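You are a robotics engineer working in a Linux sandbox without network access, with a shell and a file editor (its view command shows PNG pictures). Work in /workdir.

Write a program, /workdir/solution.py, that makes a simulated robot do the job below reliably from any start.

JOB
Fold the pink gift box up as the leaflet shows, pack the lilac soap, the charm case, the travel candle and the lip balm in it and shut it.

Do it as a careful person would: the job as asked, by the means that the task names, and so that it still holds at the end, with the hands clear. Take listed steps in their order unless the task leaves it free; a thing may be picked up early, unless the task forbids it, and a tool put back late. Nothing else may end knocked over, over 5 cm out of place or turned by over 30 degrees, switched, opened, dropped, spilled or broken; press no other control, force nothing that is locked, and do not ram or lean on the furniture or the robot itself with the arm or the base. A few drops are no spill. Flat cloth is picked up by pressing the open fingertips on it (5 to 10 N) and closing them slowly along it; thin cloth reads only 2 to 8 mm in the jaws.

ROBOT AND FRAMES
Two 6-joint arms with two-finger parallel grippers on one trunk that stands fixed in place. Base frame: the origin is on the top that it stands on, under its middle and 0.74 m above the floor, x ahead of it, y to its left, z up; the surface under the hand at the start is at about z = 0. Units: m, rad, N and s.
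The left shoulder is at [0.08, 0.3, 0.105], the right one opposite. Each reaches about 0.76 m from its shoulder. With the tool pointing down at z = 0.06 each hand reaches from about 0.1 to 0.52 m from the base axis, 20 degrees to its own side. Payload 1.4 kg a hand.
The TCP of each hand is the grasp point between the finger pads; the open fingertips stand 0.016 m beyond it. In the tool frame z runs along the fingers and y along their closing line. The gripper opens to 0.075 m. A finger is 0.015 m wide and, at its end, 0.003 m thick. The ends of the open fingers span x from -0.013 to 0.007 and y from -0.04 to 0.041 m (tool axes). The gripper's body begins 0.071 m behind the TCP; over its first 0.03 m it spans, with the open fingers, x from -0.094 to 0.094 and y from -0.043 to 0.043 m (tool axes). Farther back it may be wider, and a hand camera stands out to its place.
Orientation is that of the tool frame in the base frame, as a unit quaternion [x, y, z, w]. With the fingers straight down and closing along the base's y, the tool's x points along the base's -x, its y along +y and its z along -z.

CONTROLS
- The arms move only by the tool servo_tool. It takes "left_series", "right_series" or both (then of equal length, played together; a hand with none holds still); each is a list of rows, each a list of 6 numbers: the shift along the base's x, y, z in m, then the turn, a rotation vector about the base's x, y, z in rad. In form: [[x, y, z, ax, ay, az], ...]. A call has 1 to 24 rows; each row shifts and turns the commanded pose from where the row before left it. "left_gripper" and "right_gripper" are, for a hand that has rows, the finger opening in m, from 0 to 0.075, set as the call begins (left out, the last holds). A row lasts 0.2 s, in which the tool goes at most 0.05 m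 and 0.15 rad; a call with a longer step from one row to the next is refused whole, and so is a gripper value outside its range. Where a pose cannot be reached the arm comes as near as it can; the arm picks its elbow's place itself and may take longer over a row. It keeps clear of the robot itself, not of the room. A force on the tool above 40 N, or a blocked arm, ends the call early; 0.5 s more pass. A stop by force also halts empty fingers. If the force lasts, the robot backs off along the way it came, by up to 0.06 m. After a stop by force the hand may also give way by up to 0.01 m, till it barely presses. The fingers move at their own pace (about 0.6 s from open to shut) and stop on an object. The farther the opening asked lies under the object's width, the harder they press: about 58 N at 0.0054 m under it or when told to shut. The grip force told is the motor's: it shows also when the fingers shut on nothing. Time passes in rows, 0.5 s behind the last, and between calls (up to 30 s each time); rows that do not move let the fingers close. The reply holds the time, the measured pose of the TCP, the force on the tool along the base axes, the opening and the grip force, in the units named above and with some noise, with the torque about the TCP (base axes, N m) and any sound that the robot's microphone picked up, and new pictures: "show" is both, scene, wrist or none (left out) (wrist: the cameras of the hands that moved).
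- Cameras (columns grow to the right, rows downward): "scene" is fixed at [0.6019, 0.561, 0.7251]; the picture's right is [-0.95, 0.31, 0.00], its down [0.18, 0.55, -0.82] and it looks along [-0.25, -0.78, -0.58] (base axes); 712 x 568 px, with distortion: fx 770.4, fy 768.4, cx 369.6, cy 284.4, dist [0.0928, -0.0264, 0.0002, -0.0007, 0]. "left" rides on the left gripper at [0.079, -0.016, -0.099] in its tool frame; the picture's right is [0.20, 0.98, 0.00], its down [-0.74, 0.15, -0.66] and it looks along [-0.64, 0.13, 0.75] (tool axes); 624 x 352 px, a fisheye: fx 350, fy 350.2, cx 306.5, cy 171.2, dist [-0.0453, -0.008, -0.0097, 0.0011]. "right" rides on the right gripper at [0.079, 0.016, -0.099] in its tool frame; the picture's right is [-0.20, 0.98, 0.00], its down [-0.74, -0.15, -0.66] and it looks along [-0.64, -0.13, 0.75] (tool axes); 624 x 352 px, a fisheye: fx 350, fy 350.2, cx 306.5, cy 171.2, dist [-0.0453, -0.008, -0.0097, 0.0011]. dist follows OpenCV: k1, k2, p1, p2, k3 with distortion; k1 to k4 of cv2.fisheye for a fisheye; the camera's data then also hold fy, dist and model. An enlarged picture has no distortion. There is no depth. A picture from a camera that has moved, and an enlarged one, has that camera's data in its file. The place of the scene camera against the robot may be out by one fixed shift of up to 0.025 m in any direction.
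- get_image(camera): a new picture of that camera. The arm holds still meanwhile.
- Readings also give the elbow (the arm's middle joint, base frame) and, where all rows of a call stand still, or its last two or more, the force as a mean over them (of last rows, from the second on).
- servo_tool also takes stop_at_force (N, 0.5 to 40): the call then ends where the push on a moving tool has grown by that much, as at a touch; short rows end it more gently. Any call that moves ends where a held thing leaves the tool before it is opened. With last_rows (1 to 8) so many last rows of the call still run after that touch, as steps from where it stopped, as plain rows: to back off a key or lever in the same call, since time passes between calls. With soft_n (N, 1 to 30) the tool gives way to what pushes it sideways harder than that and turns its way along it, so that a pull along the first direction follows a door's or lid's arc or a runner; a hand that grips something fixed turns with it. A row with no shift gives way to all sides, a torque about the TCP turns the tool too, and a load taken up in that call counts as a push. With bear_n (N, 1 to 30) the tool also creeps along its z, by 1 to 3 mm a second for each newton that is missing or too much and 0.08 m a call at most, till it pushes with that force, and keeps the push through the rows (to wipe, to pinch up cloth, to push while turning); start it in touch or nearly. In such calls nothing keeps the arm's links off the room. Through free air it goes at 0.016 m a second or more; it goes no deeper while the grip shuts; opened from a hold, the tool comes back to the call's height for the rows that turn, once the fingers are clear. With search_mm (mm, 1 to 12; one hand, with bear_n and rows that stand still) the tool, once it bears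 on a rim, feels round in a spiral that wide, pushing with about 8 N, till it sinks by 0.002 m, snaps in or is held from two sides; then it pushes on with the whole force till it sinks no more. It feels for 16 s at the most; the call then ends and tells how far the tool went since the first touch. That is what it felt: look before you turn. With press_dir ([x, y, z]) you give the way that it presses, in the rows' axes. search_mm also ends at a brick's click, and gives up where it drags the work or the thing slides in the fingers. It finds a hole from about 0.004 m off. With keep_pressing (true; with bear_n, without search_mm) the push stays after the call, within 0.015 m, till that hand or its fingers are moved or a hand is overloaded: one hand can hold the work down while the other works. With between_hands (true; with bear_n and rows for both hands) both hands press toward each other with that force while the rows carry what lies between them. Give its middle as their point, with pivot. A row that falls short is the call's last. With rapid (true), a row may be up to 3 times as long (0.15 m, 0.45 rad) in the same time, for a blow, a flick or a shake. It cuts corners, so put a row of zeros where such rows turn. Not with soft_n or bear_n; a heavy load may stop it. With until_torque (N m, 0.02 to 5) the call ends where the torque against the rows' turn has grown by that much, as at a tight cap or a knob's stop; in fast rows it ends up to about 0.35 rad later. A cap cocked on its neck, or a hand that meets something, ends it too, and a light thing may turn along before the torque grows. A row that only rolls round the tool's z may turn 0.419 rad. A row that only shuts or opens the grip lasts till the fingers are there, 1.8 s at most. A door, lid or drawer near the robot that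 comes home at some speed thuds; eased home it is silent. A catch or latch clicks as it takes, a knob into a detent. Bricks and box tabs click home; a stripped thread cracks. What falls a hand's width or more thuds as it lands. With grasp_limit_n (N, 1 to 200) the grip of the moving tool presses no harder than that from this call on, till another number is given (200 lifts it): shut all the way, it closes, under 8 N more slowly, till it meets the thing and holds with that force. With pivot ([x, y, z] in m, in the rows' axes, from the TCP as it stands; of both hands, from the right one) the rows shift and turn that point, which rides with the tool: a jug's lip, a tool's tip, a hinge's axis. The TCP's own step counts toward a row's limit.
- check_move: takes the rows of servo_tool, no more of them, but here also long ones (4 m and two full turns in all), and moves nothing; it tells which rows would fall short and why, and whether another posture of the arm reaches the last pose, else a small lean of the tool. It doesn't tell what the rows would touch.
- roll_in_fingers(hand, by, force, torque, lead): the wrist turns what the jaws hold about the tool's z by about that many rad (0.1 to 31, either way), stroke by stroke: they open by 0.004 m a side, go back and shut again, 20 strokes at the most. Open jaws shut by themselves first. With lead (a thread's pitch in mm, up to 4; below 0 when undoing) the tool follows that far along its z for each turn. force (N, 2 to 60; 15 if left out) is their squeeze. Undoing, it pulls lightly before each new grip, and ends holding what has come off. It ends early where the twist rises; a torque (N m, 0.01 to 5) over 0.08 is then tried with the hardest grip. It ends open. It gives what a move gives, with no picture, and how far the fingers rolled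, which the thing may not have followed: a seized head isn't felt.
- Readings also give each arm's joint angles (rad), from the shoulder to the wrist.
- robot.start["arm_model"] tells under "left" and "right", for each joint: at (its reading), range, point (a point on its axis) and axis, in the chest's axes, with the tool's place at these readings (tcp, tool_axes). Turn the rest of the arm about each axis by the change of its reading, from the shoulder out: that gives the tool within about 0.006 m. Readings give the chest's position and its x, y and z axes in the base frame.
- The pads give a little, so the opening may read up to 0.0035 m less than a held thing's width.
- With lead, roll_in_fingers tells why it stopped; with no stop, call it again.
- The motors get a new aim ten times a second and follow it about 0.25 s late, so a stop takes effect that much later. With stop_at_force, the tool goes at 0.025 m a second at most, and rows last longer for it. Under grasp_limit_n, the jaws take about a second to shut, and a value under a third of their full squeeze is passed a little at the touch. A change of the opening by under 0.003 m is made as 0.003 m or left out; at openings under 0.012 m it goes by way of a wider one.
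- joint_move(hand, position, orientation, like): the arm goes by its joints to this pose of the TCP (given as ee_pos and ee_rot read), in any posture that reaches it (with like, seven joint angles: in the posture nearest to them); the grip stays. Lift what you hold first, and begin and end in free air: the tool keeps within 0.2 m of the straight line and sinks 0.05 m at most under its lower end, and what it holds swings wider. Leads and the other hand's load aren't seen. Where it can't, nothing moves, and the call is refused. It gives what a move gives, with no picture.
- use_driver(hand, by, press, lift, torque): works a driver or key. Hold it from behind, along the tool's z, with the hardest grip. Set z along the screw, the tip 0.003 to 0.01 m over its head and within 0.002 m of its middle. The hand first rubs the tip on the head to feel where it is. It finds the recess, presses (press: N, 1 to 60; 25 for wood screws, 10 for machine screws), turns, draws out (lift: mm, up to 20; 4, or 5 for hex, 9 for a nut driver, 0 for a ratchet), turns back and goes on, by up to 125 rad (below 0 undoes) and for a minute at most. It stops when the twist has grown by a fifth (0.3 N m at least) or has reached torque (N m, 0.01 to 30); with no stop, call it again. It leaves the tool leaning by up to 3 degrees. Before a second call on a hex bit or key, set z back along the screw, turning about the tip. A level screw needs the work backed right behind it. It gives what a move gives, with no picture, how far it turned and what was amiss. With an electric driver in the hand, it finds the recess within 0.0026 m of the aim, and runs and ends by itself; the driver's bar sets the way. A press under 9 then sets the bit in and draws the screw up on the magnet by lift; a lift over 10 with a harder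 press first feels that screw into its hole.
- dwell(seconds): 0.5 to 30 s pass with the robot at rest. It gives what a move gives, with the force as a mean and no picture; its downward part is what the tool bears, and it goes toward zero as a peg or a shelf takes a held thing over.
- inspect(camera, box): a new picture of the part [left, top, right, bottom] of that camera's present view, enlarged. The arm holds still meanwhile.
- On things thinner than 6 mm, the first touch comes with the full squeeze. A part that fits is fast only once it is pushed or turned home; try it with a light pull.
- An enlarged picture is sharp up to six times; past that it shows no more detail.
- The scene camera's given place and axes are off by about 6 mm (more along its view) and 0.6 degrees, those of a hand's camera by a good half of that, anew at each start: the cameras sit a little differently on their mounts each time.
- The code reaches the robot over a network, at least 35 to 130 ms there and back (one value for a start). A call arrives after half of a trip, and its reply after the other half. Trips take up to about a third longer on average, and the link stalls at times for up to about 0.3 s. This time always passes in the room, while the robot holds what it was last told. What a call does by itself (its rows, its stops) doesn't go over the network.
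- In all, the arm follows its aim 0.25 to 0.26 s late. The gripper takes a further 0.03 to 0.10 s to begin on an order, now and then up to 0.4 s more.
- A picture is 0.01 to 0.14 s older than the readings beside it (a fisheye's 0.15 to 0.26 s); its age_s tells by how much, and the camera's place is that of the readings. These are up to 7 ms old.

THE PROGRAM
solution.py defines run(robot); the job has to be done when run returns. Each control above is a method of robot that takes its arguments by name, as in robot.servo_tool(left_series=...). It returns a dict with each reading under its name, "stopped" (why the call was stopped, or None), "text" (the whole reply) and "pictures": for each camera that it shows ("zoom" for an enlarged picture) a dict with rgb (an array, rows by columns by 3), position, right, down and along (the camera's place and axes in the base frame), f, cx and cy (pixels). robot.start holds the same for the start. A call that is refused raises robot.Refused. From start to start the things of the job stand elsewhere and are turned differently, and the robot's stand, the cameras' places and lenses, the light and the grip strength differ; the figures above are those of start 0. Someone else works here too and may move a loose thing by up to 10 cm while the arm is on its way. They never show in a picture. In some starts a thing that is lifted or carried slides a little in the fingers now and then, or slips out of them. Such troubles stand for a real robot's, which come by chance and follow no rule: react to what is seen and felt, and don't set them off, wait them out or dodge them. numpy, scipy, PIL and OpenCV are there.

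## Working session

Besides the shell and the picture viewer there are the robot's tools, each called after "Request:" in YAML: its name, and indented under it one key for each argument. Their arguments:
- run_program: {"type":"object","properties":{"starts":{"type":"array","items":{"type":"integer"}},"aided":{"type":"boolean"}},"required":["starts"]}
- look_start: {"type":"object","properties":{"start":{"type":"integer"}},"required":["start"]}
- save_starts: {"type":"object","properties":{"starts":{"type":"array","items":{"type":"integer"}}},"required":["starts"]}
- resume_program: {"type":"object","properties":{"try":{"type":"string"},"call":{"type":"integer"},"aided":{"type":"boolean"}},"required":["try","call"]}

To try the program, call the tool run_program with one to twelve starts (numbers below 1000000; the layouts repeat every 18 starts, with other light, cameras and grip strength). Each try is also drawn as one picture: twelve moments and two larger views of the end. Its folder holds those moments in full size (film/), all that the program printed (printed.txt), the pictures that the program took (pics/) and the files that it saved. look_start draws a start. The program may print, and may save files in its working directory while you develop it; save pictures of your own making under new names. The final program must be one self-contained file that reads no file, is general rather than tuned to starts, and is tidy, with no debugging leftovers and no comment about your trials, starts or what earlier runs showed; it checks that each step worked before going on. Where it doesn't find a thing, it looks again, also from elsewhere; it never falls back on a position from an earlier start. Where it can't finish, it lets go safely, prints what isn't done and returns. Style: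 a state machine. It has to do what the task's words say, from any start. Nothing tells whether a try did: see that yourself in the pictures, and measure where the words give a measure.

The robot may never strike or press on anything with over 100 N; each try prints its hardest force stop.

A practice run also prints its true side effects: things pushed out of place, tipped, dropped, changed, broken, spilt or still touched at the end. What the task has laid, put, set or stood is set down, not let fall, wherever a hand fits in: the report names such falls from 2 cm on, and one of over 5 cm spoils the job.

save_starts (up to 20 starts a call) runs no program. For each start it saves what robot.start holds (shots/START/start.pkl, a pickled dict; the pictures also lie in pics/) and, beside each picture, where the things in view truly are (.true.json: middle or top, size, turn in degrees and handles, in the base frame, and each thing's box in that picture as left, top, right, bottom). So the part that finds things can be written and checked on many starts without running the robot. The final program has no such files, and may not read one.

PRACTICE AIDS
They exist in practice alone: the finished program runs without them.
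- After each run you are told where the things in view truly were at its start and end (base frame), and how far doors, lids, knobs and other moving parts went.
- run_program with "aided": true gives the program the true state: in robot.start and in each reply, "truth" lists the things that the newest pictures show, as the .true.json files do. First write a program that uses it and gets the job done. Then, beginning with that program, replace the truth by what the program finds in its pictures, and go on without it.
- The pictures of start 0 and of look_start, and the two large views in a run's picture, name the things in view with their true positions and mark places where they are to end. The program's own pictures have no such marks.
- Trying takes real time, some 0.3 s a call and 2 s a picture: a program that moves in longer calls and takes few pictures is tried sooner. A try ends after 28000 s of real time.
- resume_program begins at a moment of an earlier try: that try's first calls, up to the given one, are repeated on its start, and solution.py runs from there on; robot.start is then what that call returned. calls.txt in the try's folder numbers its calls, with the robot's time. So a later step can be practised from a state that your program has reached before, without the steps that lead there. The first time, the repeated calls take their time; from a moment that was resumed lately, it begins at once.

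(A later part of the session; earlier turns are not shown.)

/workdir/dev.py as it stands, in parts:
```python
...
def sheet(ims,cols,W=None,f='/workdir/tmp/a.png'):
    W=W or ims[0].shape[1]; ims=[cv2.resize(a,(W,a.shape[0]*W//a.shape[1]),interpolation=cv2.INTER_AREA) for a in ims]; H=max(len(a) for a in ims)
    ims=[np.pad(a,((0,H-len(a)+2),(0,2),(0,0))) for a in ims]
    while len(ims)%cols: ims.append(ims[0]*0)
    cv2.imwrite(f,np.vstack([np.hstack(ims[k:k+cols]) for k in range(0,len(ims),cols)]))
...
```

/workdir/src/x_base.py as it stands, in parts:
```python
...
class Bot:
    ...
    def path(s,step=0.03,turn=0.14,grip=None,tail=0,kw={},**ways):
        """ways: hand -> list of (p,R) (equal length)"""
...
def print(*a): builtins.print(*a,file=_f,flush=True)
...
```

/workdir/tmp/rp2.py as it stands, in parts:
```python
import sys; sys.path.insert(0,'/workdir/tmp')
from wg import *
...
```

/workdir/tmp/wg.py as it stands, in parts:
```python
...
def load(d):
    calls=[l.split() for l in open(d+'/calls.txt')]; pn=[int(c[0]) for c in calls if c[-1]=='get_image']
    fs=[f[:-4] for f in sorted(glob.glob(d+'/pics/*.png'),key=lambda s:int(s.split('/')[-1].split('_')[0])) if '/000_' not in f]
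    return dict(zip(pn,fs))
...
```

Request:
run_program:
  starts: [136,137,138,139,140,141,142,143,144,145]
  aided: false

```text
start 136: the program ran to its end; ended at 1077 s after 618 calls; force stops 0; side effects: none; picture: runs/087_start136/film.png
truly, at the start (base frame, m): pink gift box middle [0.21, -0.174, 0.002], turned 74.0 degrees; lilac soap middle [0.015, -0.502, 0.013], turned 179.0 degrees; pink gift box inside top [0.208, -0.174, 0.003], turned 74.0 degrees; charm case middle [0.175, -0.439, 0.015], turned 86.0 degrees; travel candle middle [0.161, 0.044, 0.014], turned 121.0 degrees; lip balm middle [0.087, 0.093, 0.012], turned 171.0 degrees; pink gift box inner wall middle [0.342, -0.213, 0.002], turned to 0.0 degrees (shut 90.0, open 0.0); pink gift box wall top middle [0.318, -0.206, 0.002], turned to -0.0 degrees (shut 90.0, open 0.0); pink gift box left front ear middle [0.264, -0.308, 0.002], turned to -0.0 degrees (shut 90.0, open 0.0); pink gift box front wall middle [0.294, -0.199, 0.002], turned to -0.0 degrees (shut 90.0, open 0.0); pink gift box right front ear middle [0.328, -0.092, 0.002], turned to -0.0 degrees (shut 90.0, open 0.0); pink gift box left side middle [0.178, -0.283, 0.002], turned to 0.0 degrees (shut 90.0, open 0.0); pink gift box right side middle [0.242, -0.066, 0.002], turned to 0.0 degrees (shut 90.0, open 0.0); pink gift box left back ear middle [0.094, -0.258, 0.002], turned to 0.0 degrees (shut 90.0, open 0.0); pink gift box back wall middle [0.125, -0.149, 0.002], turned to -0.0 degrees (shut 90.0, open 0.0); pink gift box right back ear middle [0.158, -0.041, 0.002], turned to 0.0 degrees (shut 90.0, open 0.0)
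truly, at the end (base frame, m): pink gift box inside top [0.277, 0.083, 0.003], turned -176.0 degrees; pink gift box lid middle [0.278, 0.078, 0.044], turned to 93.0 degrees (shut 90.0, open 0.0); pink gift box wall top middle [0.273, 0.149, 0.045], turned to 82.6 degrees (shut 90.0, open 0.0); pink gift box lid flap middle [0.273, 0.14, 0.027], turned to 85.7 degrees (shut 90.0, open 0.0); pink gift box left side middle [0.369, 0.092, 0.023], turned to 89.1 degrees (shut 90.0, open 0.0); pink gift box back wall middle [0.282, 0.018, 0.023], turned to 87.0 degrees (shut 90.0, open 0.0); pink gift box inner wall middle [0.273, 0.145, 0.024], turned to 97.1 degrees (shut 90.0, open 0.0); pink gift box front wall middle [0.272, 0.152, 0.023], turned to 89.4 degrees (shut 90.0, open 0.0); pink gift box right lid wing middle [0.19, 0.074, 0.028], turned to 87.3 degrees (shut 90.0, open 0.0); pink gift box right side middle [0.186, 0.078, 0.023], turned to 89.1 degrees (shut 90.0, open 0.0)
truly, parts that move: pink gift box inner wall turns from 90 (shut) to 0 (open) degrees: 0 at the start, -0.2 to 114.5 on the way, 97.1 at the end; pink gift box wall top turns from 90 (shut) to 0 (open) degrees: -0 at the start, -0 to 85.5 on the way, 82.6 at the end; pink gift box left front ear turns from 90 (shut) to 0 (open) degrees: -0 at the start, -1.4 to 158 on the way, 89.5 at the end; pink gift box front wall turns from 90 (shut) to 0 (open) degrees: -0 at the start, -0.2 to 90.7 on the way, 89.4 at the end; pink gift box right front ear turns from 90 (shut) to 0 (open) degrees: -0 at the start, -1.3 to 134.5 on the way, 89.5 at the end; pink gift box left side turns from 90 (shut) to 0 (open) degrees: 0 at the start, 0 to 135.8 on the way, 89.1 at the end; pink gift box right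 side turns from 90 (shut) to 0 (open) degrees: 0 at the start, 0 to 136.5 on the way, 89.1 at the end; pink gift box left back ear turns from 90 (shut) to 0 (open) degrees: 0 at the start, -1.4 to 166.5 on the way, 89.4 at the end

start 137: the program ran to its end; ended at 914 s after 535 calls; force stops 0; side effects: none; picture: runs/087_start137/film.png
truly, at the start (base frame, m): pink gift box middle [0.256, 0.297, 0.002], turned 118.0 degrees; lilac soap middle [0.324, 0.118, 0.013], turned -112.0 degrees; pink gift box inside top [0.254, 0.296, 0.003], turned 118.0 degrees; charm case middle [0.175, 0.034, 0.015], turned 141.0 degrees; travel candle middle [0.37, 0.541, 0.014], turned 123.0 degrees; lip balm middle [0.063, 0.548, 0.012], turned 109.0 degrees; pink gift box left front ear middle [0.389, 0.24, 0.002], turned to -0.0 degrees (shut 90.0, open 0.0); pink gift box inner wall middle [0.377, 0.362, 0.002], turned to 0.0 degrees (shut 90.0, open 0.0); pink gift box wall top middle [0.355, 0.351, 0.002], turned to -0.0 degrees (shut 90.0, open 0.0); pink gift box front wall middle [0.334, 0.339, 0.002], turned to -0.0 degrees (shut 90.0, open 0.0); pink gift box left side middle [0.309, 0.197, 0.002], turned to 0.0 degrees (shut 90.0, open 0.0); pink gift box right front ear middle [0.282, 0.439, 0.002], turned to -0.0 degrees (shut 90.0, open 0.0); pink gift box left back ear middle [0.232, 0.156, 0.002], turned to 0.0 degrees (shut 90.0, open 0.0); pink gift box right side middle [0.202, 0.397, 0.002], turned to 0.0 degrees (shut 90.0, open 0.0); pink gift box back wall middle [0.178, 0.255, 0.002], turned to -0.0 degrees (shut 90.0, open 0.0); pink gift box right back ear middle [0.125, 0.355, 0.002], turned to 0.0 degrees (shut 90.0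, open 0.0)
truly, at the end (base frame, m): pink gift box inside top [0.286, 0.078, 0.003], turned -177.0 degrees; pink gift box lid middle [0.287, 0.072, 0.044], turned to 93.4 degrees (shut 90.0, open 0.0); pink gift box wall top middle [0.283, 0.143, 0.045], turned to 89.2 degrees (shut 90.0, open 0.0); pink gift box left lid wing middle [0.374, 0.08, 0.028], turned to 88.4 degrees (shut 90.0, open 0.0); pink gift box lid flap middle [0.283, 0.135, 0.026], turned to 84.4 degrees (shut 90.0, open 0.0); pink gift box left side middle [0.378, 0.085, 0.023], turned to 89.2 degrees (shut 90.0, open 0.0); pink gift box inner wall middle [0.283, 0.14, 0.024], turned to 91.5 degrees (shut 90.0, open 0.0); pink gift box front wall middle [0.282, 0.146, 0.023], turned to 89.4 degrees (shut 90.0, open 0.0); pink gift box back wall middle [0.29, 0.012, 0.023], turned to 87.0 degrees (shut 90.0, open 0.0); pink gift box right side middle [0.195, 0.074, 0.023], turned to 89.2 degrees (shut 90.0, open 0.0)
truly, parts that move: pink gift box left front ear turns from 90 (shut) to 0 (open) degrees: -0 at the start, -1.3 to 159 on the way, 89.5 at the end; pink gift box inner wall turns from 90 (shut) to 0 (open) degrees: 0 at the start, 0 to 111.1 on the way, 91.5 at the end; pink gift box wall top turns from 90 (shut) to 0 (open) degrees: -0 at the start, -0 to 96.5 on the way, 89.2 at the end; pink gift box front wall turns from 90 (shut) to 0 (open) degrees: -0 at the start, -0.3 to 90.7 on the way, 89.4 at the end; pink gift box left side turns from 90 (shut) to 0 (open) degrees: 0 at the start, 0 to 136.2 on the way, 89.2 at the end; pink gift box right front ear turns from 90 (shut) to 0 (open) degrees: -0 at the start, -1.3 to 133.3 on the way, 89.5 at the end; pink gift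 box left back ear turns from 90 (shut) to 0 (open) degrees: 0 at the start, -1.4 to 165.1 on the way, 89.3 at the end; pink gift box right side turns from 90 (shut) to 0 (open) degrees: 0 at the start, 0 to 136.5 on the way, 89.2 at the end

start 138: the program ran to its end; ended at 880 s after 523 calls; force stops 0; side effects: none; picture: runs/087_start138/film.png
truly, at the start (base frame, m): pink gift box middle [0.247, 0.28, 0.002], turned 116.0 degrees; lilac soap middle [0.115, 0.023, 0.013], turned -32.0 degrees; pink gift box inside top [0.245, 0.279, 0.003], turned 116.0 degrees; charm case middle [0.334, 0.114, 0.015], turned 118.0 degrees; travel candle middle [0.37, 0.557, 0.014], turned -149.0 degrees; lip balm middle [0.104, 0.553, 0.012], turned -48.0 degrees; pink gift box inner wall middle [0.37, 0.341, 0.002], turned to 0.0 degrees (shut 90.0, open 0.0); pink gift box wall top middle [0.348, 0.33, 0.002], turned to -0.0 degrees (shut 90.0, open 0.0); pink gift box front wall middle [0.326, 0.319, 0.002], turned to -0.0 degrees (shut 90.0, open 0.0); pink gift box left front ear middle [0.378, 0.219, 0.002], turned to -0.0 degrees (shut 90.0, open 0.0); pink gift box left side middle [0.297, 0.179, 0.002], turned to 0.0 degrees (shut 90.0, open 0.0); pink gift box right front ear middle [0.278, 0.421, 0.002], turned to -0.0 degrees (shut 90.0, open 0.0); pink gift box right side middle [0.197, 0.381, 0.002], turned to 0.0 degrees (shut 90.0, open 0.0); pink gift box back wall middle [0.168, 0.241, 0.002], turned to -0.0 degrees (shut 90.0, open 0.0); pink gift box left back ear middle [0.219, 0.14, 0.002], turned to 0.0 degrees (shut 90.0, open 0.0); pink gift box right back ear middle [0.118, 0.342, 0.002], turned to 0.0 degrees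 (shut 90.0, open 0.0)
truly, at the end (base frame, m): pink gift box inside top [0.284, 0.092, 0.003], turned -175.0 degrees; pink gift box lid middle [0.285, 0.087, 0.045], turned to 92.9 degrees (shut 90.0, open 0.0); pink gift box wall top middle [0.279, 0.157, 0.045], turned to 80.8 degrees (shut 90.0, open 0.0); pink gift box left lid wing middle [0.371, 0.097, 0.029], turned to 92.3 degrees (shut 90.0, open 0.0); pink gift box lid flap middle [0.279, 0.15, 0.027], turned to 85.5 degrees (shut 90.0, open 0.0); pink gift box left side middle [0.376, 0.102, 0.023], turned to 89.1 degrees (shut 90.0, open 0.0); pink gift box left back ear middle [0.357, 0.037, 0.023], turned to 89.5 degrees (shut 90.0, open 0.0); pink gift box back wall middle [0.29, 0.027, 0.023], turned to 87.0 degrees (shut 90.0, open 0.0); pink gift box inner wall middle [0.279, 0.154, 0.024], turned to 99.1 degrees (shut 90.0, open 0.0); pink gift box front wall middle [0.278, 0.161, 0.023], turned to 89.4 degrees (shut 90.0, open 0.0); pink gift box right side middle [0.193, 0.086, 0.023], turned to 89.1 degrees (shut 90.0, open 0.0)
truly, parts that move: pink gift box inner wall turns from 90 (shut) to 0 (open) degrees: 0 at the start, 0 to 111.8 on the way, 99.1 at the end; pink gift box wall top turns from 90 (shut) to 0 (open) degrees: -0 at the start, -0 to 83.7 on the way, 80.8 at the end; pink gift box front wall turns from 90 (shut) to 0 (open) degrees: -0 at the start, -0.4 to 91.2 on the way, 89.4 at the end; pink gift box left front ear turns from 90 (shut) to 0 (open) degrees: -0 at the start, -1.4 to 163.4 on the way, 89.5 at the end; pink gift box left side turns from 90 (shut) to 0 (open) degrees: 0 at the start, 0 to 136 on the way, 89.1 at the end; pink gift box right front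 ear turns from 90 (shut) to 0 (open) degrees: -0 at the start, -1.3 to 133.8 on the way, 89.5 at the end; pink gift box right side turns from 90 (shut) to 0 (open) degrees: 0 at the start, 0 to 136.5 on the way, 89.1 at the end; pink gift box back wall turns from 90 (shut) to 0 (open) degrees: -0 at the start, -1.4 to 90.6 on the way, 87 at the end

start 139: the program ran to its end; ended at 979 s after 578 calls; force stops 0; side effects: none; picture: runs/087_start139/film.png
truly, at the start (base frame, m): pink gift box middle [0.268, -0.167, 0.002], turned 103.0 degrees; lilac soap middle [0.27, -0.5, 0.013], turned 25.0 degrees; pink gift box inside top [0.267, -0.167, 0.003], turned 103.0 degrees; charm case middle [0.163, -0.427, 0.015], turned 30.0 degrees; travel candle middle [0.173, 0.002, 0.014], turned -116.0 degrees; lip balm middle [0.331, 0.038, 0.012], turned -29.0 degrees; pink gift box left lid wing middle [0.122, -0.307, 0.002], turned to 0.0 degrees (shut 90.0, open 0.0); pink gift box left back ear middle [0.209, -0.297, 0.002], turned to 0.0 degrees (shut 90.0, open 0.0); pink gift box right front ear middle [0.33, -0.036, 0.002], turned to -0.0 degrees (shut 90.0, open 0.0); pink gift box left side middle [0.294, -0.277, 0.002], turned to 0.0 degrees (shut 90.0, open 0.0); pink gift box right side middle [0.243, -0.056, 0.002], turned to 0.0 degrees (shut 90.0, open 0.0); pink gift box left front ear middle [0.382, -0.256, 0.002], turned to -0.0 degrees (shut 90.0, open 0.0); pink gift box inner wall middle [0.402, -0.135, 0.002], turned to 0.0 degrees (shut 90.0, open 0.0); pink gift box lid middle [0.102, -0.206, 0.002], turned to -0.0 degrees (shut 90.0, open 0.0)
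truly, at the end (base frame, m): pink gift box middle [0.277, 0.089, 0.002], turned -176.0 degrees; pink gift box inside top [0.277, 0.087, 0.003], turned -176.0 degrees; pink gift box lid middle [0.278, 0.081, 0.045], turned to 92.8 degrees (shut 90.0, open 0.0); pink gift box wall top middle [0.273, 0.152, 0.045], turned to 82.2 degrees (shut 90.0, open 0.0); pink gift box left lid wing middle [0.365, 0.09, 0.029], turned to 88.9 degrees (shut 90.0, open 0.0); pink gift box lid flap middle [0.273, 0.144, 0.028], turned to 85.5 degrees (shut 90.0, open 0.0); pink gift box left side middle [0.369, 0.095, 0.023], turned to 89.1 degrees (shut 90.0, open 0.0); pink gift box back wall middle [0.282, 0.021, 0.023], turned to 87.0 degrees (shut 90.0, open 0.0); pink gift box inner wall middle [0.273, 0.148, 0.024], turned to 97.8 degrees (shut 90.0, open 0.0); pink gift box front wall middle [0.273, 0.155, 0.023], turned to 89.4 degrees (shut 90.0, open 0.0); pink gift box right side middle [0.185, 0.082, 0.023], turned to 89.1 degrees (shut 90.0, open 0.0)
truly, parts that move: pink gift box left lid wing turns from 90 (shut) to 0 (open) degrees: 0 at the start, 0 to 172 on the way, 88.9 at the end; pink gift box left back ear turns from 90 (shut) to 0 (open) degrees: 0 at the start, -1.4 to 166.4 on the way, 89.4 at the end; pink gift box right front ear turns from 90 (shut) to 0 (open) degrees: -0 at the start, -1.3 to 134.7 on the way, 89.5 at the end; pink gift box left side turns from 90 (shut) to 0 (open) degrees: 0 at the start, 0 to 135.7 on the way, 89.1 at the end; pink gift box right side turns from 90 (shut) to 0 (open) degrees: 0 at the start, 0 to 136.6 on the way, 89.1 at the end; pink gift box left front ear turns from 90 (shut) to 0 (open) degrees: -0 at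 the start, -1.4 to 155.3 on the way, 89.5 at the end; pink gift box inner wall turns from 90 (shut) to 0 (open) degrees: 0 at the start, 0 to 112.7 on the way, 97.8 at the end; pink gift box lid turns from 90 (shut) to 0 (open) degrees: -0 at the start, -0.5 to 92.9 on the way, 92.8 at the end

start 140: the program ran to its end; ended at 960 s after 552 calls; force stops 0; side effects: none; picture: runs/087_start140/film.png
truly, at the start (base frame, m): pink gift box middle [0.262, -0.3, 0.002], turned 105.0 degrees; lilac soap middle [0.201, -0.644, 0.013], turned 139.0 degrees; pink gift box inside top [0.26, -0.3, 0.003], turned 105.0 degrees; charm case middle [0.029, -0.485, 0.015], turned -70.0 degrees; travel candle middle [0.14, -0.048, 0.014], turned 41.0 degrees; lip balm middle [0.35, -0.102, 0.012], turned 13.0 degrees; pink gift box inner wall middle [0.395, -0.264, 0.002], turned to 0.0 degrees (shut 90.0, open 0.0); pink gift box wall top middle [0.371, -0.271, 0.002], turned to -0.0 degrees (shut 90.0, open 0.0); pink gift box front wall middle [0.347, -0.277, 0.002], turned to -0.0 degrees (shut 90.0, open 0.0); pink gift box left front ear middle [0.378, -0.386, 0.002], turned to -0.0 degrees (shut 90.0, open 0.0); pink gift box right front ear middle [0.32, -0.167, 0.002], turned to -0.0 degrees (shut 90.0, open 0.0); pink gift box left side middle [0.291, -0.409, 0.002], turned to 0.0 degrees (shut 90.0, open 0.0); pink gift box right side middle [0.232, -0.191, 0.002], turned to 0.0 degrees (shut 90.0, open 0.0); pink gift box back wall middle [0.176, -0.323, 0.002], turned to -0.0 degrees (shut 90.0, open 0.0); pink gift box left back ear middle [0.206, -0.432, 0.002], turned to 0.0 degrees (shut 90.0, open 0.0); pink gift box right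 back ear middle [0.148, -0.214, 0.002], turned to 0.0 degrees (shut 90.0, open 0.0)
truly, at the end (base frame, m): pink gift box inside top [0.271, 0.09, 0.003], turned -177.0 degrees; pink gift box lid middle [0.271, 0.084, 0.044], turned to 93.1 degrees (shut 90.0, open 0.0); pink gift box wall top middle [0.268, 0.155, 0.045], turned to 87.3 degrees (shut 90.0, open 0.0); pink gift box left lid wing middle [0.358, 0.091, 0.028], turned to 88.5 degrees (shut 90.0, open 0.0); pink gift box left side middle [0.363, 0.096, 0.023], turned to 89.1 degrees (shut 90.0, open 0.0); pink gift box lid flap middle [0.268, 0.147, 0.027], turned to 84.7 degrees (shut 90.0, open 0.0); pink gift box back wall middle [0.274, 0.024, 0.023], turned to 87.0 degrees (shut 90.0, open 0.0); pink gift box inner wall middle [0.268, 0.152, 0.024], turned to 93.3 degrees (shut 90.0, open 0.0); pink gift box front wall middle [0.267, 0.158, 0.023], turned to 89.4 degrees (shut 90.0, open 0.0); pink gift box right side middle [0.179, 0.087, 0.023], turned to 89.1 degrees (shut 90.0, open 0.0)
truly, parts that move: pink gift box inner wall turns from 90 (shut) to 0 (open) degrees: 0 at the start, -0.1 to 112.1 on the way, 93.3 at the end; pink gift box wall top turns from 90 (shut) to 0 (open) degrees: -0 at the start, -0.1 to 89.6 on the way, 87.3 at the end; pink gift box front wall turns from 90 (shut) to 0 (open) degrees: -0 at the start, -0.4 to 90.7 on the way, 89.4 at the end; pink gift box left front ear turns from 90 (shut) to 0 (open) degrees: -0 at the start, -0.8 to 155.1 on the way, 89.5 at the end; pink gift box right front ear turns from 90 (shut) to 0 (open) degrees: -0 at the start, -1.3 to 131.1 on the way, 89.5 at the end; pink gift box left side turns from 90 (shut) to 0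 (open) degrees: 0 at the start, 0 to 135 on the way, 89.1 at the end; pink gift box right side turns from 90 (shut) to 0 (open) degrees: 0 at the start, 0 to 136.4 on the way, 89.1 at the end; pink gift box back wall turns from 90 (shut) to 0 (open) degrees: -0 at the start, -1.3 to 90.6 on the way, 87 at the end

start 141: the program ran to its end; ended at 907 s after 560 calls; force stops 0; side effects: none; picture: runs/087_start141/film.png
truly, at the start (base frame, m): pink gift box middle [0.198, 0.074, 0.002], turned 91.0 degrees; lilac soap middle [0.235, -0.197, 0.013], turned -100.0 degrees; pink gift box inside top [0.197, 0.074, 0.003], turned 91.0 degrees; charm case middle [0.198, -0.108, 0.015], turned -169.0 degrees; travel candle middle [0.369, 0.265, 0.014], turned 104.0 degrees; lip balm middle [0.21, 0.448, 0.012], turned -155.0 degrees; pink gift box right front ear middle [0.286, 0.189, 0.002], turned to -0.0 degrees (shut 90.0, open 0.0); pink gift box inner wall middle [0.336, 0.078, 0.002], turned to 0.0 degrees (shut 90.0, open 0.0); pink gift box right side middle [0.196, 0.187, 0.002], turned to 0.0 degrees (shut 90.0, open 0.0); pink gift box wall top middle [0.311, 0.077, 0.002], turned to -0.0 degrees (shut 90.0, open 0.0); pink gift box front wall middle [0.287, 0.076, 0.002], turned to -0.0 degrees (shut 90.0, open 0.0); pink gift box left front ear middle [0.291, -0.036, 0.002], turned to -0.0 degrees (shut 90.0, open 0.0); pink gift box right back ear middle [0.108, 0.185, 0.002], turned to 0.0 degrees (shut 90.0, open 0.0); pink gift box left side middle [0.201, -0.039, 0.002], turned to 0.0 degrees (shut 90.0, open 0.0); pink gift box back wall middle [0.11, 0.072, 0.002], turned to -0.0 degrees (shut 90.0, open 0.0);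 pink gift box left back ear middle [0.113, -0.041, 0.002], turned to 0.0 degrees (shut 90.0, open 0.0)
truly, at the end (base frame, m): pink gift box inside top [0.282, 0.088, 0.003], turned -177.0 degrees; pink gift box lid middle [0.282, 0.082, 0.044], turned to 93.1 degrees (shut 90.0, open 0.0); pink gift box wall top middle [0.278, 0.153, 0.045], turned to 86.8 degrees (shut 90.0, open 0.0); pink gift box left lid wing middle [0.369, 0.09, 0.028], turned to 88.3 degrees (shut 90.0, open 0.0); pink gift box lid flap middle [0.278, 0.145, 0.027], turned to 84.7 degrees (shut 90.0, open 0.0); pink gift box left side middle [0.373, 0.095, 0.023], turned to 89.1 degrees (shut 90.0, open 0.0); pink gift box back wall middle [0.286, 0.022, 0.023], turned to 87.0 degrees (shut 90.0, open 0.0); pink gift box left back ear middle [0.353, 0.03, 0.023], turned to 89.4 degrees (shut 90.0, open 0.0); pink gift box inner wall middle [0.278, 0.15, 0.024], turned to 93.8 degrees (shut 90.0, open 0.0); pink gift box front wall middle [0.278, 0.156, 0.023], turned to 89.4 degrees (shut 90.0, open 0.0); pink gift box right side middle [0.19, 0.084, 0.023], turned to 89.1 degrees (shut 90.0, open 0.0)
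truly, parts that move: pink gift box right front ear turns from 90 (shut) to 0 (open) degrees: -0 at the start, -1.3 to 134.3 on the way, 89.5 at the end; pink gift box inner wall turns from 90 (shut) to 0 (open) degrees: 0 at the start, 0 to 113.1 on the way, 93.8 at the end; pink gift box right side turns from 90 (shut) to 0 (open) degrees: 0 at the start, 0 to 136.4 on the way, 89.1 at the end; pink gift box wall top turns from 90 (shut) to 0 (open) degrees: -0 at the start, -0 to 89.1 on the way, 86.8 at the end; pink gift box front wall turns from 90 (shut) to 0 (open) degrees: -0 at the start, -0.1 to 90.7 on the way, 89.4 at the end; pink gift box left front ear turns from 90 (shut) to 0 (open) degrees: -0 at the start, -1.3 to 156.1 on the way, 89.5 at the end; pink gift box right back ear turns from 90 (shut) to 0 (open) degrees: 0 at the start, -1.4 to 165.2 on the way, 89.3 at the end; pink gift box left side turns from 90 (shut) to 0 (open) degrees: 0 at the start, 0 to 136.3 on the way, 89.1 at the end

start 142: the program ran to its end; ended at 1062 s after 621 calls; force stops 0; side effects: none; picture: runs/087_start142/film.png
truly, at the start (base frame, m): pink gift box middle [0.178, 0.081, 0.002], turned -94.0 degrees; lilac soap middle [0.14, -0.135, 0.013], turned -19.0 degrees; pink gift box inside top [0.18, 0.081, 0.003], turned -94.0 degrees; charm case middle [0.292, -0.111, 0.015], turned 151.0 degrees; travel candle middle [0.274, 0.423, 0.014], turned 93.0 degrees; lip balm middle [0.162, 0.417, 0.012], turned 13.0 degrees; pink gift box right lid wing middle [0.344, -0.035, 0.002], turned to 0.0 degrees (shut 90.0, open 0.0); pink gift box right back ear middle [0.257, -0.039, 0.002], turned to 0.0 degrees (shut 90.0, open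 0.0); pink gift box right side middle [0.17, -0.032, 0.002], turned to 0.0 degrees (shut 90.0, open 0.0); pink gift box lid flap middle [0.427, 0.062, 0.002], turned to -0.0 degrees (shut 90.0, open 0.0); pink gift box lid middle [0.349, 0.068, 0.002], turned to -0.0 degrees (shut 90.0, open 0.0); pink gift box back wall middle [0.266, 0.074, 0.002], turned to -0.0 degrees (shut 90.0, open 0.0); pink gift box right front ear middle [0.08, -0.025, 0.002], turned to -0.0 degrees (shut 90.0, open 0.0)
truly, at the end (base frame, m): pink gift box inside top [0.268, 0.086, 0.003], turned -176.0 degrees; pink gift box lid middle [0.269, 0.081, 0.044], turned to 93.1 degrees (shut 90.0, open 0.0); pink gift box wall top middle [0.264, 0.151, 0.045], turned to 86.4 degrees (shut 90.0, open 0.0); pink gift box left lid wing middle [0.356, 0.09, 0.028], turned to 88.5 degrees (shut 90.0, open 0.0); pink gift box left side middle [0.36, 0.095, 0.023], turned to 89.1 degrees (shut 90.0, open 0.0); pink gift box lid flap middle [0.264, 0.143, 0.027], turned to 84.7 degrees (shut 90.0, open 0.0); pink gift box left back ear middle [0.34, 0.03, 0.023], turned to 89.4 degrees (shut 90.0, open 0.0); pink gift box back wall middle [0.273, 0.02, 0.023], turned to 87.0 degrees (shut 90.0, open 0.0); pink gift box inner wall middle [0.264, 0.148, 0.024], turned to 94.2 degrees (shut 90.0, open 0.0); pink gift box front wall middle [0.263, 0.155, 0.023], turned to 89.4 degrees (shut 90.0, open 0.0); pink gift box right side middle [0.177, 0.081, 0.023], turned to 89.1 degrees (shut 90.0, open 0.0)
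truly, parts that move: pink gift box right lid wing turns from 90 (shut) to 0 (open) degrees: 0 at the start, 0 to 172 on the way, 88.5 at the end; pink gift box right back ear turns from 90 (shut) to 0 (open) degrees: 0 at the start, -1.5 to 163.7 on the way, 89.3 at the end; pink gift box right side turns from 90 (shut) to 0 (open) degrees: 0 at the start, 0 to 136.5 on the way, 89.1 at the end; pink gift box lid flap turns from 90 (shut) to 0 (open) degrees: -0 at the start, -0 to 97.7 on the way, 84.7 at the end; pink gift box lid turns from 90 (shut) to 0 (open) degrees: -0 at the start, -0.6 to 93.2 on the way, 93.1 at the end; pink gift box back wall turns from 90 (shut) to 0 (open) degrees: -0 at the start, -1.3 to 90.6 on the way, 87 at the end; pink gift box right front ear turns from 90 (shut) to 0 (open) degrees: -0 at the start, -1.4 to 134.8 on the way, 89.5 at the end; pink gift box left back ear turns from 90 (shut) to 0 (open) degrees: 0 at the start, -1.4 to 165.4 on the way, 89.4 at the end

start 143: the program ran to its end; ended at 974 s after 587 calls; force stops 0; side effects: none; picture: runs/087_start143/film.png
truly, at the start (base frame, m): pink gift box middle [0.227, -0.205, 0.002], turned 65.0 degrees; lilac soap middle [0.377, -0.372, 0.013], turned 162.0 degrees; pink gift box inside top [0.225, -0.204, 0.003], turned 65.0 degrees; charm case middle [0.239, -0.512, 0.015], turned 81.0 degrees; travel candle middle [0.271, 0.016, 0.014], turned -14.0 degrees; lip balm middle [0.378, -0.047, 0.012], turned 121.0 degrees; pink gift box inner wall middle [0.351, -0.264, 0.002], turned to 0.0 degrees (shut 90.0, open 0.0); pink gift box wall top middle [0.329, -0.254, 0.002], turned to -0.0 degrees (shut 90.0, open 0.0); pink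 gift box front wall middle [0.306, -0.243, 0.002], turned to -0.0 degrees (shut 90.0, open 0.0); pink gift box left front ear middle [0.259, -0.346, 0.002], turned to -0.0 degrees (shut 90.0, open 0.0); pink gift box right front ear middle [0.357, -0.142, 0.002], turned to -0.0 degrees (shut 90.0, open 0.0); pink gift box left side middle [0.178, -0.307, 0.002], turned to 0.0 degrees (shut 90.0, open 0.0); pink gift box right side middle [0.275, -0.103, 0.002], turned to 0.0 degrees (shut 90.0, open 0.0); pink gift box back wall middle [0.147, -0.167, 0.002], turned to -0.0 degrees (shut 90.0, open 0.0); pink gift box left back ear middle [0.099, -0.269, 0.002], turned to 0.0 degrees (shut 90.0, open 0.0); pink gift box right back ear middle [0.196, -0.065, 0.002], turned to 0.0 degrees (shut 90.0, open 0.0)
truly, at the end (base frame, m): pink gift box middle [0.281, 0.091, 0.002], turned -174.0 degrees; pink gift box inside top [0.281, 0.09, 0.003], turned -174.0 degrees; pink gift box lid middle [0.281, 0.084, 0.044], turned to 93.4 degrees (shut 90.0, open 0.0); pink gift box wall top middle [0.274, 0.155, 0.045], turned to 90.8 degrees (shut 90.0, open 0.0); pink gift box left lid wing middle [0.368, 0.095, 0.028], turned to 88.1 degrees (shut 90.0, open 0.0); pink gift box back wall middle [0.287, 0.024, 0.023], turned to 87.0 degrees (shut 90.0, open 0.0); pink gift box lid flap middle [0.275, 0.147, 0.026], turned to 84.4 degrees (shut 90.0, open 0.0); pink gift box left side middle [0.372, 0.1, 0.023], turned to 89.2 degrees (shut 90.0, open 0.0); pink gift box inner wall middle [0.275, 0.151, 0.023], turned to 89.8 degrees (shut 90.0, open 0.0); pink gift box left front ear middle [0.339, 0.161, 0.023], turned to 89.5 degrees (shut 90.0, open 0.0); pink gift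 box front wall middle [0.274, 0.158, 0.023], turned to 89.4 degrees (shut 90.0, open 0.0); pink gift box right lid wing middle [0.194, 0.078, 0.028], turned to 88.1 degrees (shut 90.0, open 0.0); pink gift box right side middle [0.189, 0.082, 0.023], turned to 89.2 degrees (shut 90.0, open 0.0)
truly, parts that move: pink gift box inner wall turns from 90 (shut) to 0 (open) degrees: 0 at the start, 0 to 111.3 on the way, 89.8 at the end; pink gift box wall top turns from 90 (shut) to 0 (open) degrees: -0 at the start, -0 to 98.4 on the way, 90.8 at the end; pink gift box front wall turns from 90 (shut) to 0 (open) degrees: -0 at the start, -0.3 to 91.6 on the way, 89.4 at the end; pink gift box left front ear turns from 90 (shut) to 0 (open) degrees: -0 at the start, -1.3 to 165 on the way, 89.5 at the end; pink gift box right front ear turns from 90 (shut) to 0 (open) degrees: -0 at the start, -1.4 to 131.5 on the way, 89.5 at the end; pink gift box left side turns from 90 (shut) to 0 (open) degrees: 0 at the start, 0 to 135.6 on the way, 89.2 at the end; pink gift box right side turns from 90 (shut) to 0 (open) degrees: 0 at the start, 0 to 136.8 on the way, 89.2 at the end; pink gift box back wall turns from 90 (shut) to 0 (open) degrees: -0 at the start, -1.9 to 90.6 on the way, 87 at the end

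start 144: the program ran to its end; ended at 971 s after 573 calls; force stops 0; side effects: none; picture: runs/087_start144/film.png
truly, at the start (base frame, m): pink gift box middle [0.261, -0.298, 0.002], turned 85.0 degrees; lilac soap middle [0.399, -0.546, 0.013], turned 122.0 degrees; pink gift box inside top [0.26, -0.298, 0.003], turned 85.0 degrees; charm case middle [0.178, -0.55, 0.015], turned 152.0 degrees; travel candle middle [0.12, -0.053, 0.014], turned -34.0 degrees; lip balm middle [0.407, -0.005, 0.012], turned -84.0 degrees; pink gift box inner wall middle [0.399, -0.309, 0.002], turned to 0.0 degrees (shut 90.0, open 0.0); pink gift box wall top middle [0.374, -0.307, 0.002], turned to -0.0 degrees (shut 90.0, open 0.0); pink gift box front wall middle [0.349, -0.305, 0.002], turned to -0.0 degrees (shut 90.0, open 0.0); pink gift box right front ear middle [0.361, -0.193, 0.002], turned to -0.0 degrees (shut 90.0, open 0.0); pink gift box left front ear middle [0.342, -0.418, 0.002], turned to -0.0 degrees (shut 90.0, open 0.0); pink gift box right side middle [0.271, -0.185, 0.002], turned to 0.0 degrees (shut 90.0, open 0.0); pink gift box left side middle [0.252, -0.411, 0.002], turned to 0.0 degrees (shut 90.0, open 0.0); pink gift box back wall middle [0.173, -0.291, 0.002], turned to -0.0 degrees (shut 90.0, open 0.0); pink gift box right back ear middle [0.183, -0.178, 0.002], turned to 0.0 degrees (shut 90.0, open 0.0); pink gift box left back ear middle [0.165, -0.403, 0.002], turned to 0.0 degrees (shut 90.0, open 0.0)
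truly, at the end (base frame, m): pink gift box inside top [0.266, 0.088, 0.003], turned -176.0 degrees; pink gift box lid middle [0.267, 0.083, 0.044], turned to 93.2 degrees (shut 90.0, open 0.0); pink gift box wall top middle [0.262, 0.153, 0.045], turned to 89.9 degrees (shut 90.0, open 0.0); pink gift box left lid wing middle [0.354, 0.092, 0.028], turned to 88.2 degrees (shut 90.0, open 0.0); pink gift box left side middle [0.358, 0.096, 0.023], turned to 89.1 degrees (shut 90.0, open 0.0); pink gift box lid flap middle [0.262, 0.145, 0.027], turned to 84.6 degrees (shut 90.0, open 0.0); pink gift box back wall middle [0.271, 0.022, 0.023], turned to 87.0 degrees (shut 90.0, open 0.0); pink gift box inner wall middle [0.262, 0.15, 0.023], turned to 90.7 degrees (shut 90.0, open 0.0); pink gift box front wall middle [0.261, 0.156, 0.023], turned to 89.4 degrees (shut 90.0, open 0.0); pink gift box right side middle [0.175, 0.083, 0.023], turned to 89.1 degrees (shut 90.0, open 0.0)
truly, parts that move: pink gift box inner wall turns from 90 (shut) to 0 (open) degrees: 0 at the start, 0 to 111.9 on the way, 90.7 at the end; pink gift box wall top turns from 90 (shut) to 0 (open) degrees: -0 at the start, -0 to 98.2 on the way, 89.9 at the end; pink gift box front wall turns from 90 (shut) to 0 (open) degrees: -0 at the start, -0.3 to 91.6 on the way, 89.4 at the end; pink gift box right front ear turns from 90 (shut) to 0 (open) degrees: -0 at the start, -1.5 to 133 on the way, 89.5 at the end; pink gift box left front ear turns from 90 (shut) to 0 (open) degrees: -0 at the start, -1.4 to 161 on the way, 89.5 at the end; pink gift box right side turns from 90 (shut) to 0 (open) degrees: 0 at the start, 0 to 136.6 on the way, 89.1 at the end; pink gift box left side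 turns from 90 (shut) to 0 (open) degrees: 0 at the start, 0 to 135.9 on the way, 89.1 at the end; pink gift box back wall turns from 90 (shut) to 0 (open) degrees: -0 at the start, -1.2 to 90.6 on the way, 87 at the end

start 145: the program ran to its end; ended at 1025 s after 608 calls; force stops 0; side effects: none; picture: runs/087_start145/film.png
truly, at the start (base frame, m): pink gift box middle [0.237, -0.318, 0.002], turned 75.0 degrees; lilac soap middle [0.024, -0.542, 0.013], turned -10.0 degrees; pink gift box inside top [0.235, -0.318, 0.003], turned 75.0 degrees; charm case middle [0.254, -0.546, 0.015], turned 30.0 degrees; travel candle middle [0.159, -0.056, 0.014], turned -85.0 degrees; lip balm middle [0.258, -0.087, 0.012], turned -34.0 degrees; pink gift box inner wall middle [0.369, -0.354, 0.002], turned to 0.0 degrees (shut 90.0, open 0.0); pink gift box wall top middle [0.346, -0.348, 0.002], turned to -0.0 degrees (shut 90.0, open 0.0); pink gift box right front ear middle [0.353, -0.233, 0.002], turned to -0.0 degrees (shut 90.0, open 0.0); pink gift box front wall middle [0.322, -0.341, 0.002], turned to -0.0 degrees (shut 90.0, open 0.0); pink gift box right side middle [0.266, -0.209, 0.002], turned to 0.0 degrees (shut 90.0, open 0.0); pink gift box left front ear middle [0.294, -0.451, 0.002], turned to -0.0 degrees (shut 90.0, open 0.0); pink gift box left side middle [0.207, -0.427, 0.002], turned to 0.0 degrees (shut 90.0, open 0.0); pink gift box right back ear middle [0.182, -0.186, 0.002], turned to 0.0 degrees (shut 90.0, open 0.0); pink gift box back wall middle [0.151, -0.295, 0.002], turned to -0.0 degrees (shut 90.0, open 0.0); pink gift box left back ear middle [0.122, -0.404, 0.002], turned to 0.0 degrees (shut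 90.0, open 0.0)
truly, at the end (base frame, m): pink gift box inside top [0.275, 0.079, 0.003], turned -177.0 degrees; pink gift box lid middle [0.275, 0.073, 0.044], turned to 93.4 degrees (shut 90.0, open 0.0); pink gift box wall top middle [0.271, 0.144, 0.045], turned to 89.2 degrees (shut 90.0, open 0.0); pink gift box left lid wing middle [0.363, 0.08, 0.028], turned to 88.3 degrees (shut 90.0, open 0.0); pink gift box left side middle [0.367, 0.085, 0.023], turned to 89.2 degrees (shut 90.0, open 0.0); pink gift box lid flap middle [0.272, 0.136, 0.026], turned to 84.5 degrees (shut 90.0, open 0.0); pink gift box inner wall middle [0.272, 0.14, 0.024], turned to 91.4 degrees (shut 90.0, open 0.0); pink gift box front wall middle [0.271, 0.147, 0.023], turned to 89.4 degrees (shut 90.0, open 0.0); pink gift box back wall middle [0.279, 0.013, 0.023], turned to 87.0 degrees (shut 90.0, open 0.0); pink gift box right side middle [0.183, 0.075, 0.023], turned to 89.2 degrees (shut 90.0, open 0.0)
truly, parts that move: pink gift box inner wall turns from 90 (shut) to 0 (open) degrees: 0 at the start, 0 to 110.6 on the way, 91.4 at the end; pink gift box wall top turns from 90 (shut) to 0 (open) degrees: -0 at the start, -0 to 98.3 on the way, 89.2 at the end; pink gift box right front ear turns from 90 (shut) to 0 (open) degrees: -0 at the start, -1.4 to 132.2 on the way, 89.5 at the end; pink gift box front wall turns from 90 (shut) to 0 (open) degrees: -0 at the start, -0.4 to 91.5 on the way, 89.4 at the end; pink gift box right side turns from 90 (shut) to 0 (open) degrees: 0 at the start, 0 to 136 on the way, 89.2 at the end; pink gift box left front ear turns from 90 (shut) to 0 (open) degrees: -0 at the start, -0.9 to 157.7 on the way, 89.5 at the end; pink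 gift box left side turns from 90 (shut) to 0 (open) degrees: 0 at the start, 0 to 135.2 on the way, 89.2 at the end; pink gift box right back ear turns from 90 (shut) to 0 (open) degrees: 0 at the start, -1.4 to 163.8 on the way, 89.3 at the end
```

```bash
cd /workdir; cat > tmp/fin.py <<'EOF'
import sys; sys.path.insert(0,'/workdir/tmp')
from wg import *
A=[];B=[];C=[]
for s in range(136,146):
    d='/workdir/runs/087_start%d'%s; P=load(d); ns=sorted(P)
    k=[i for i in range(1,len(ns)-2) if P[ns[i]].endswith('right') and ns[i]-ns[i-1]>1 and 8<=ns[i+1]-ns[i]<=13 and P[ns[i+1]].endswith('left') and ns[i+2]-ns[i+1]>10 and ns[i]>ns[-1]-110]
    print(s,[ns[i] for i in k],ns[-1])
    for L,f in ((A,P[ns[k[0]]]+'.png'),(B,P[ns[-2]]+'.png')):
        im=cv2.imread(f)[0:330,130:500].copy(); cv2.putText(im,str(s),(5,25),0,0.8,(0,255,255),2); L.append(im)
sheet(A[:5]+B[:5]+A[5:]+B[5:],5)
EOF
python3 tmp/fin.py; cmp solution.py runs/087_start145/solution.py && echo same; cat runs/087_start*/printed.txt
```

```text
136 [576] 618
137 [492] 535
138 [481] 523
139 [535] 578
140 [510] 552
141 [518] 560
142 [579] 621
143 [545] 587
144 [531] 573
145 [566] 608
same
```

View /workdir/tmp/a.png

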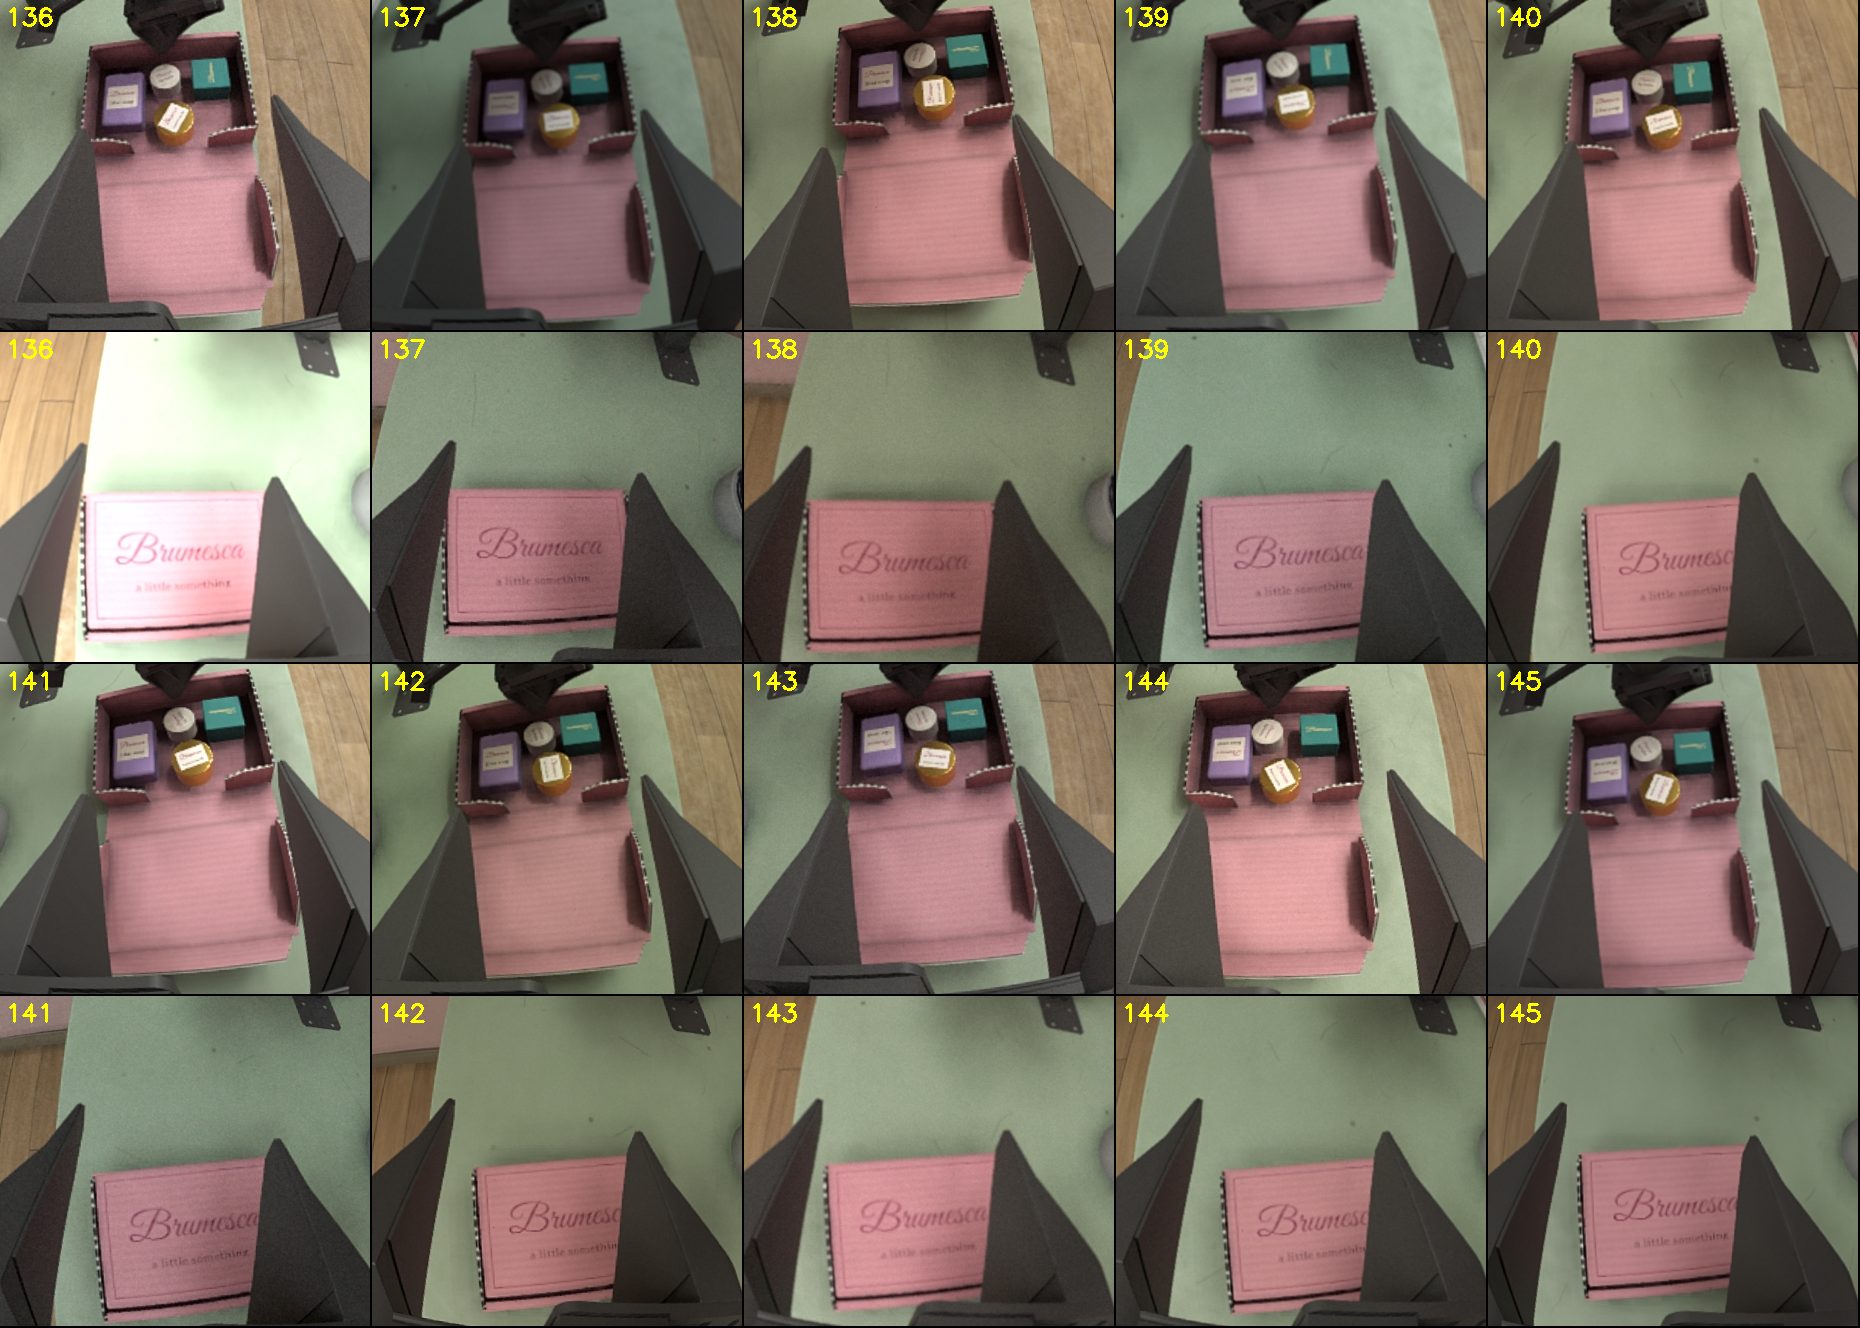

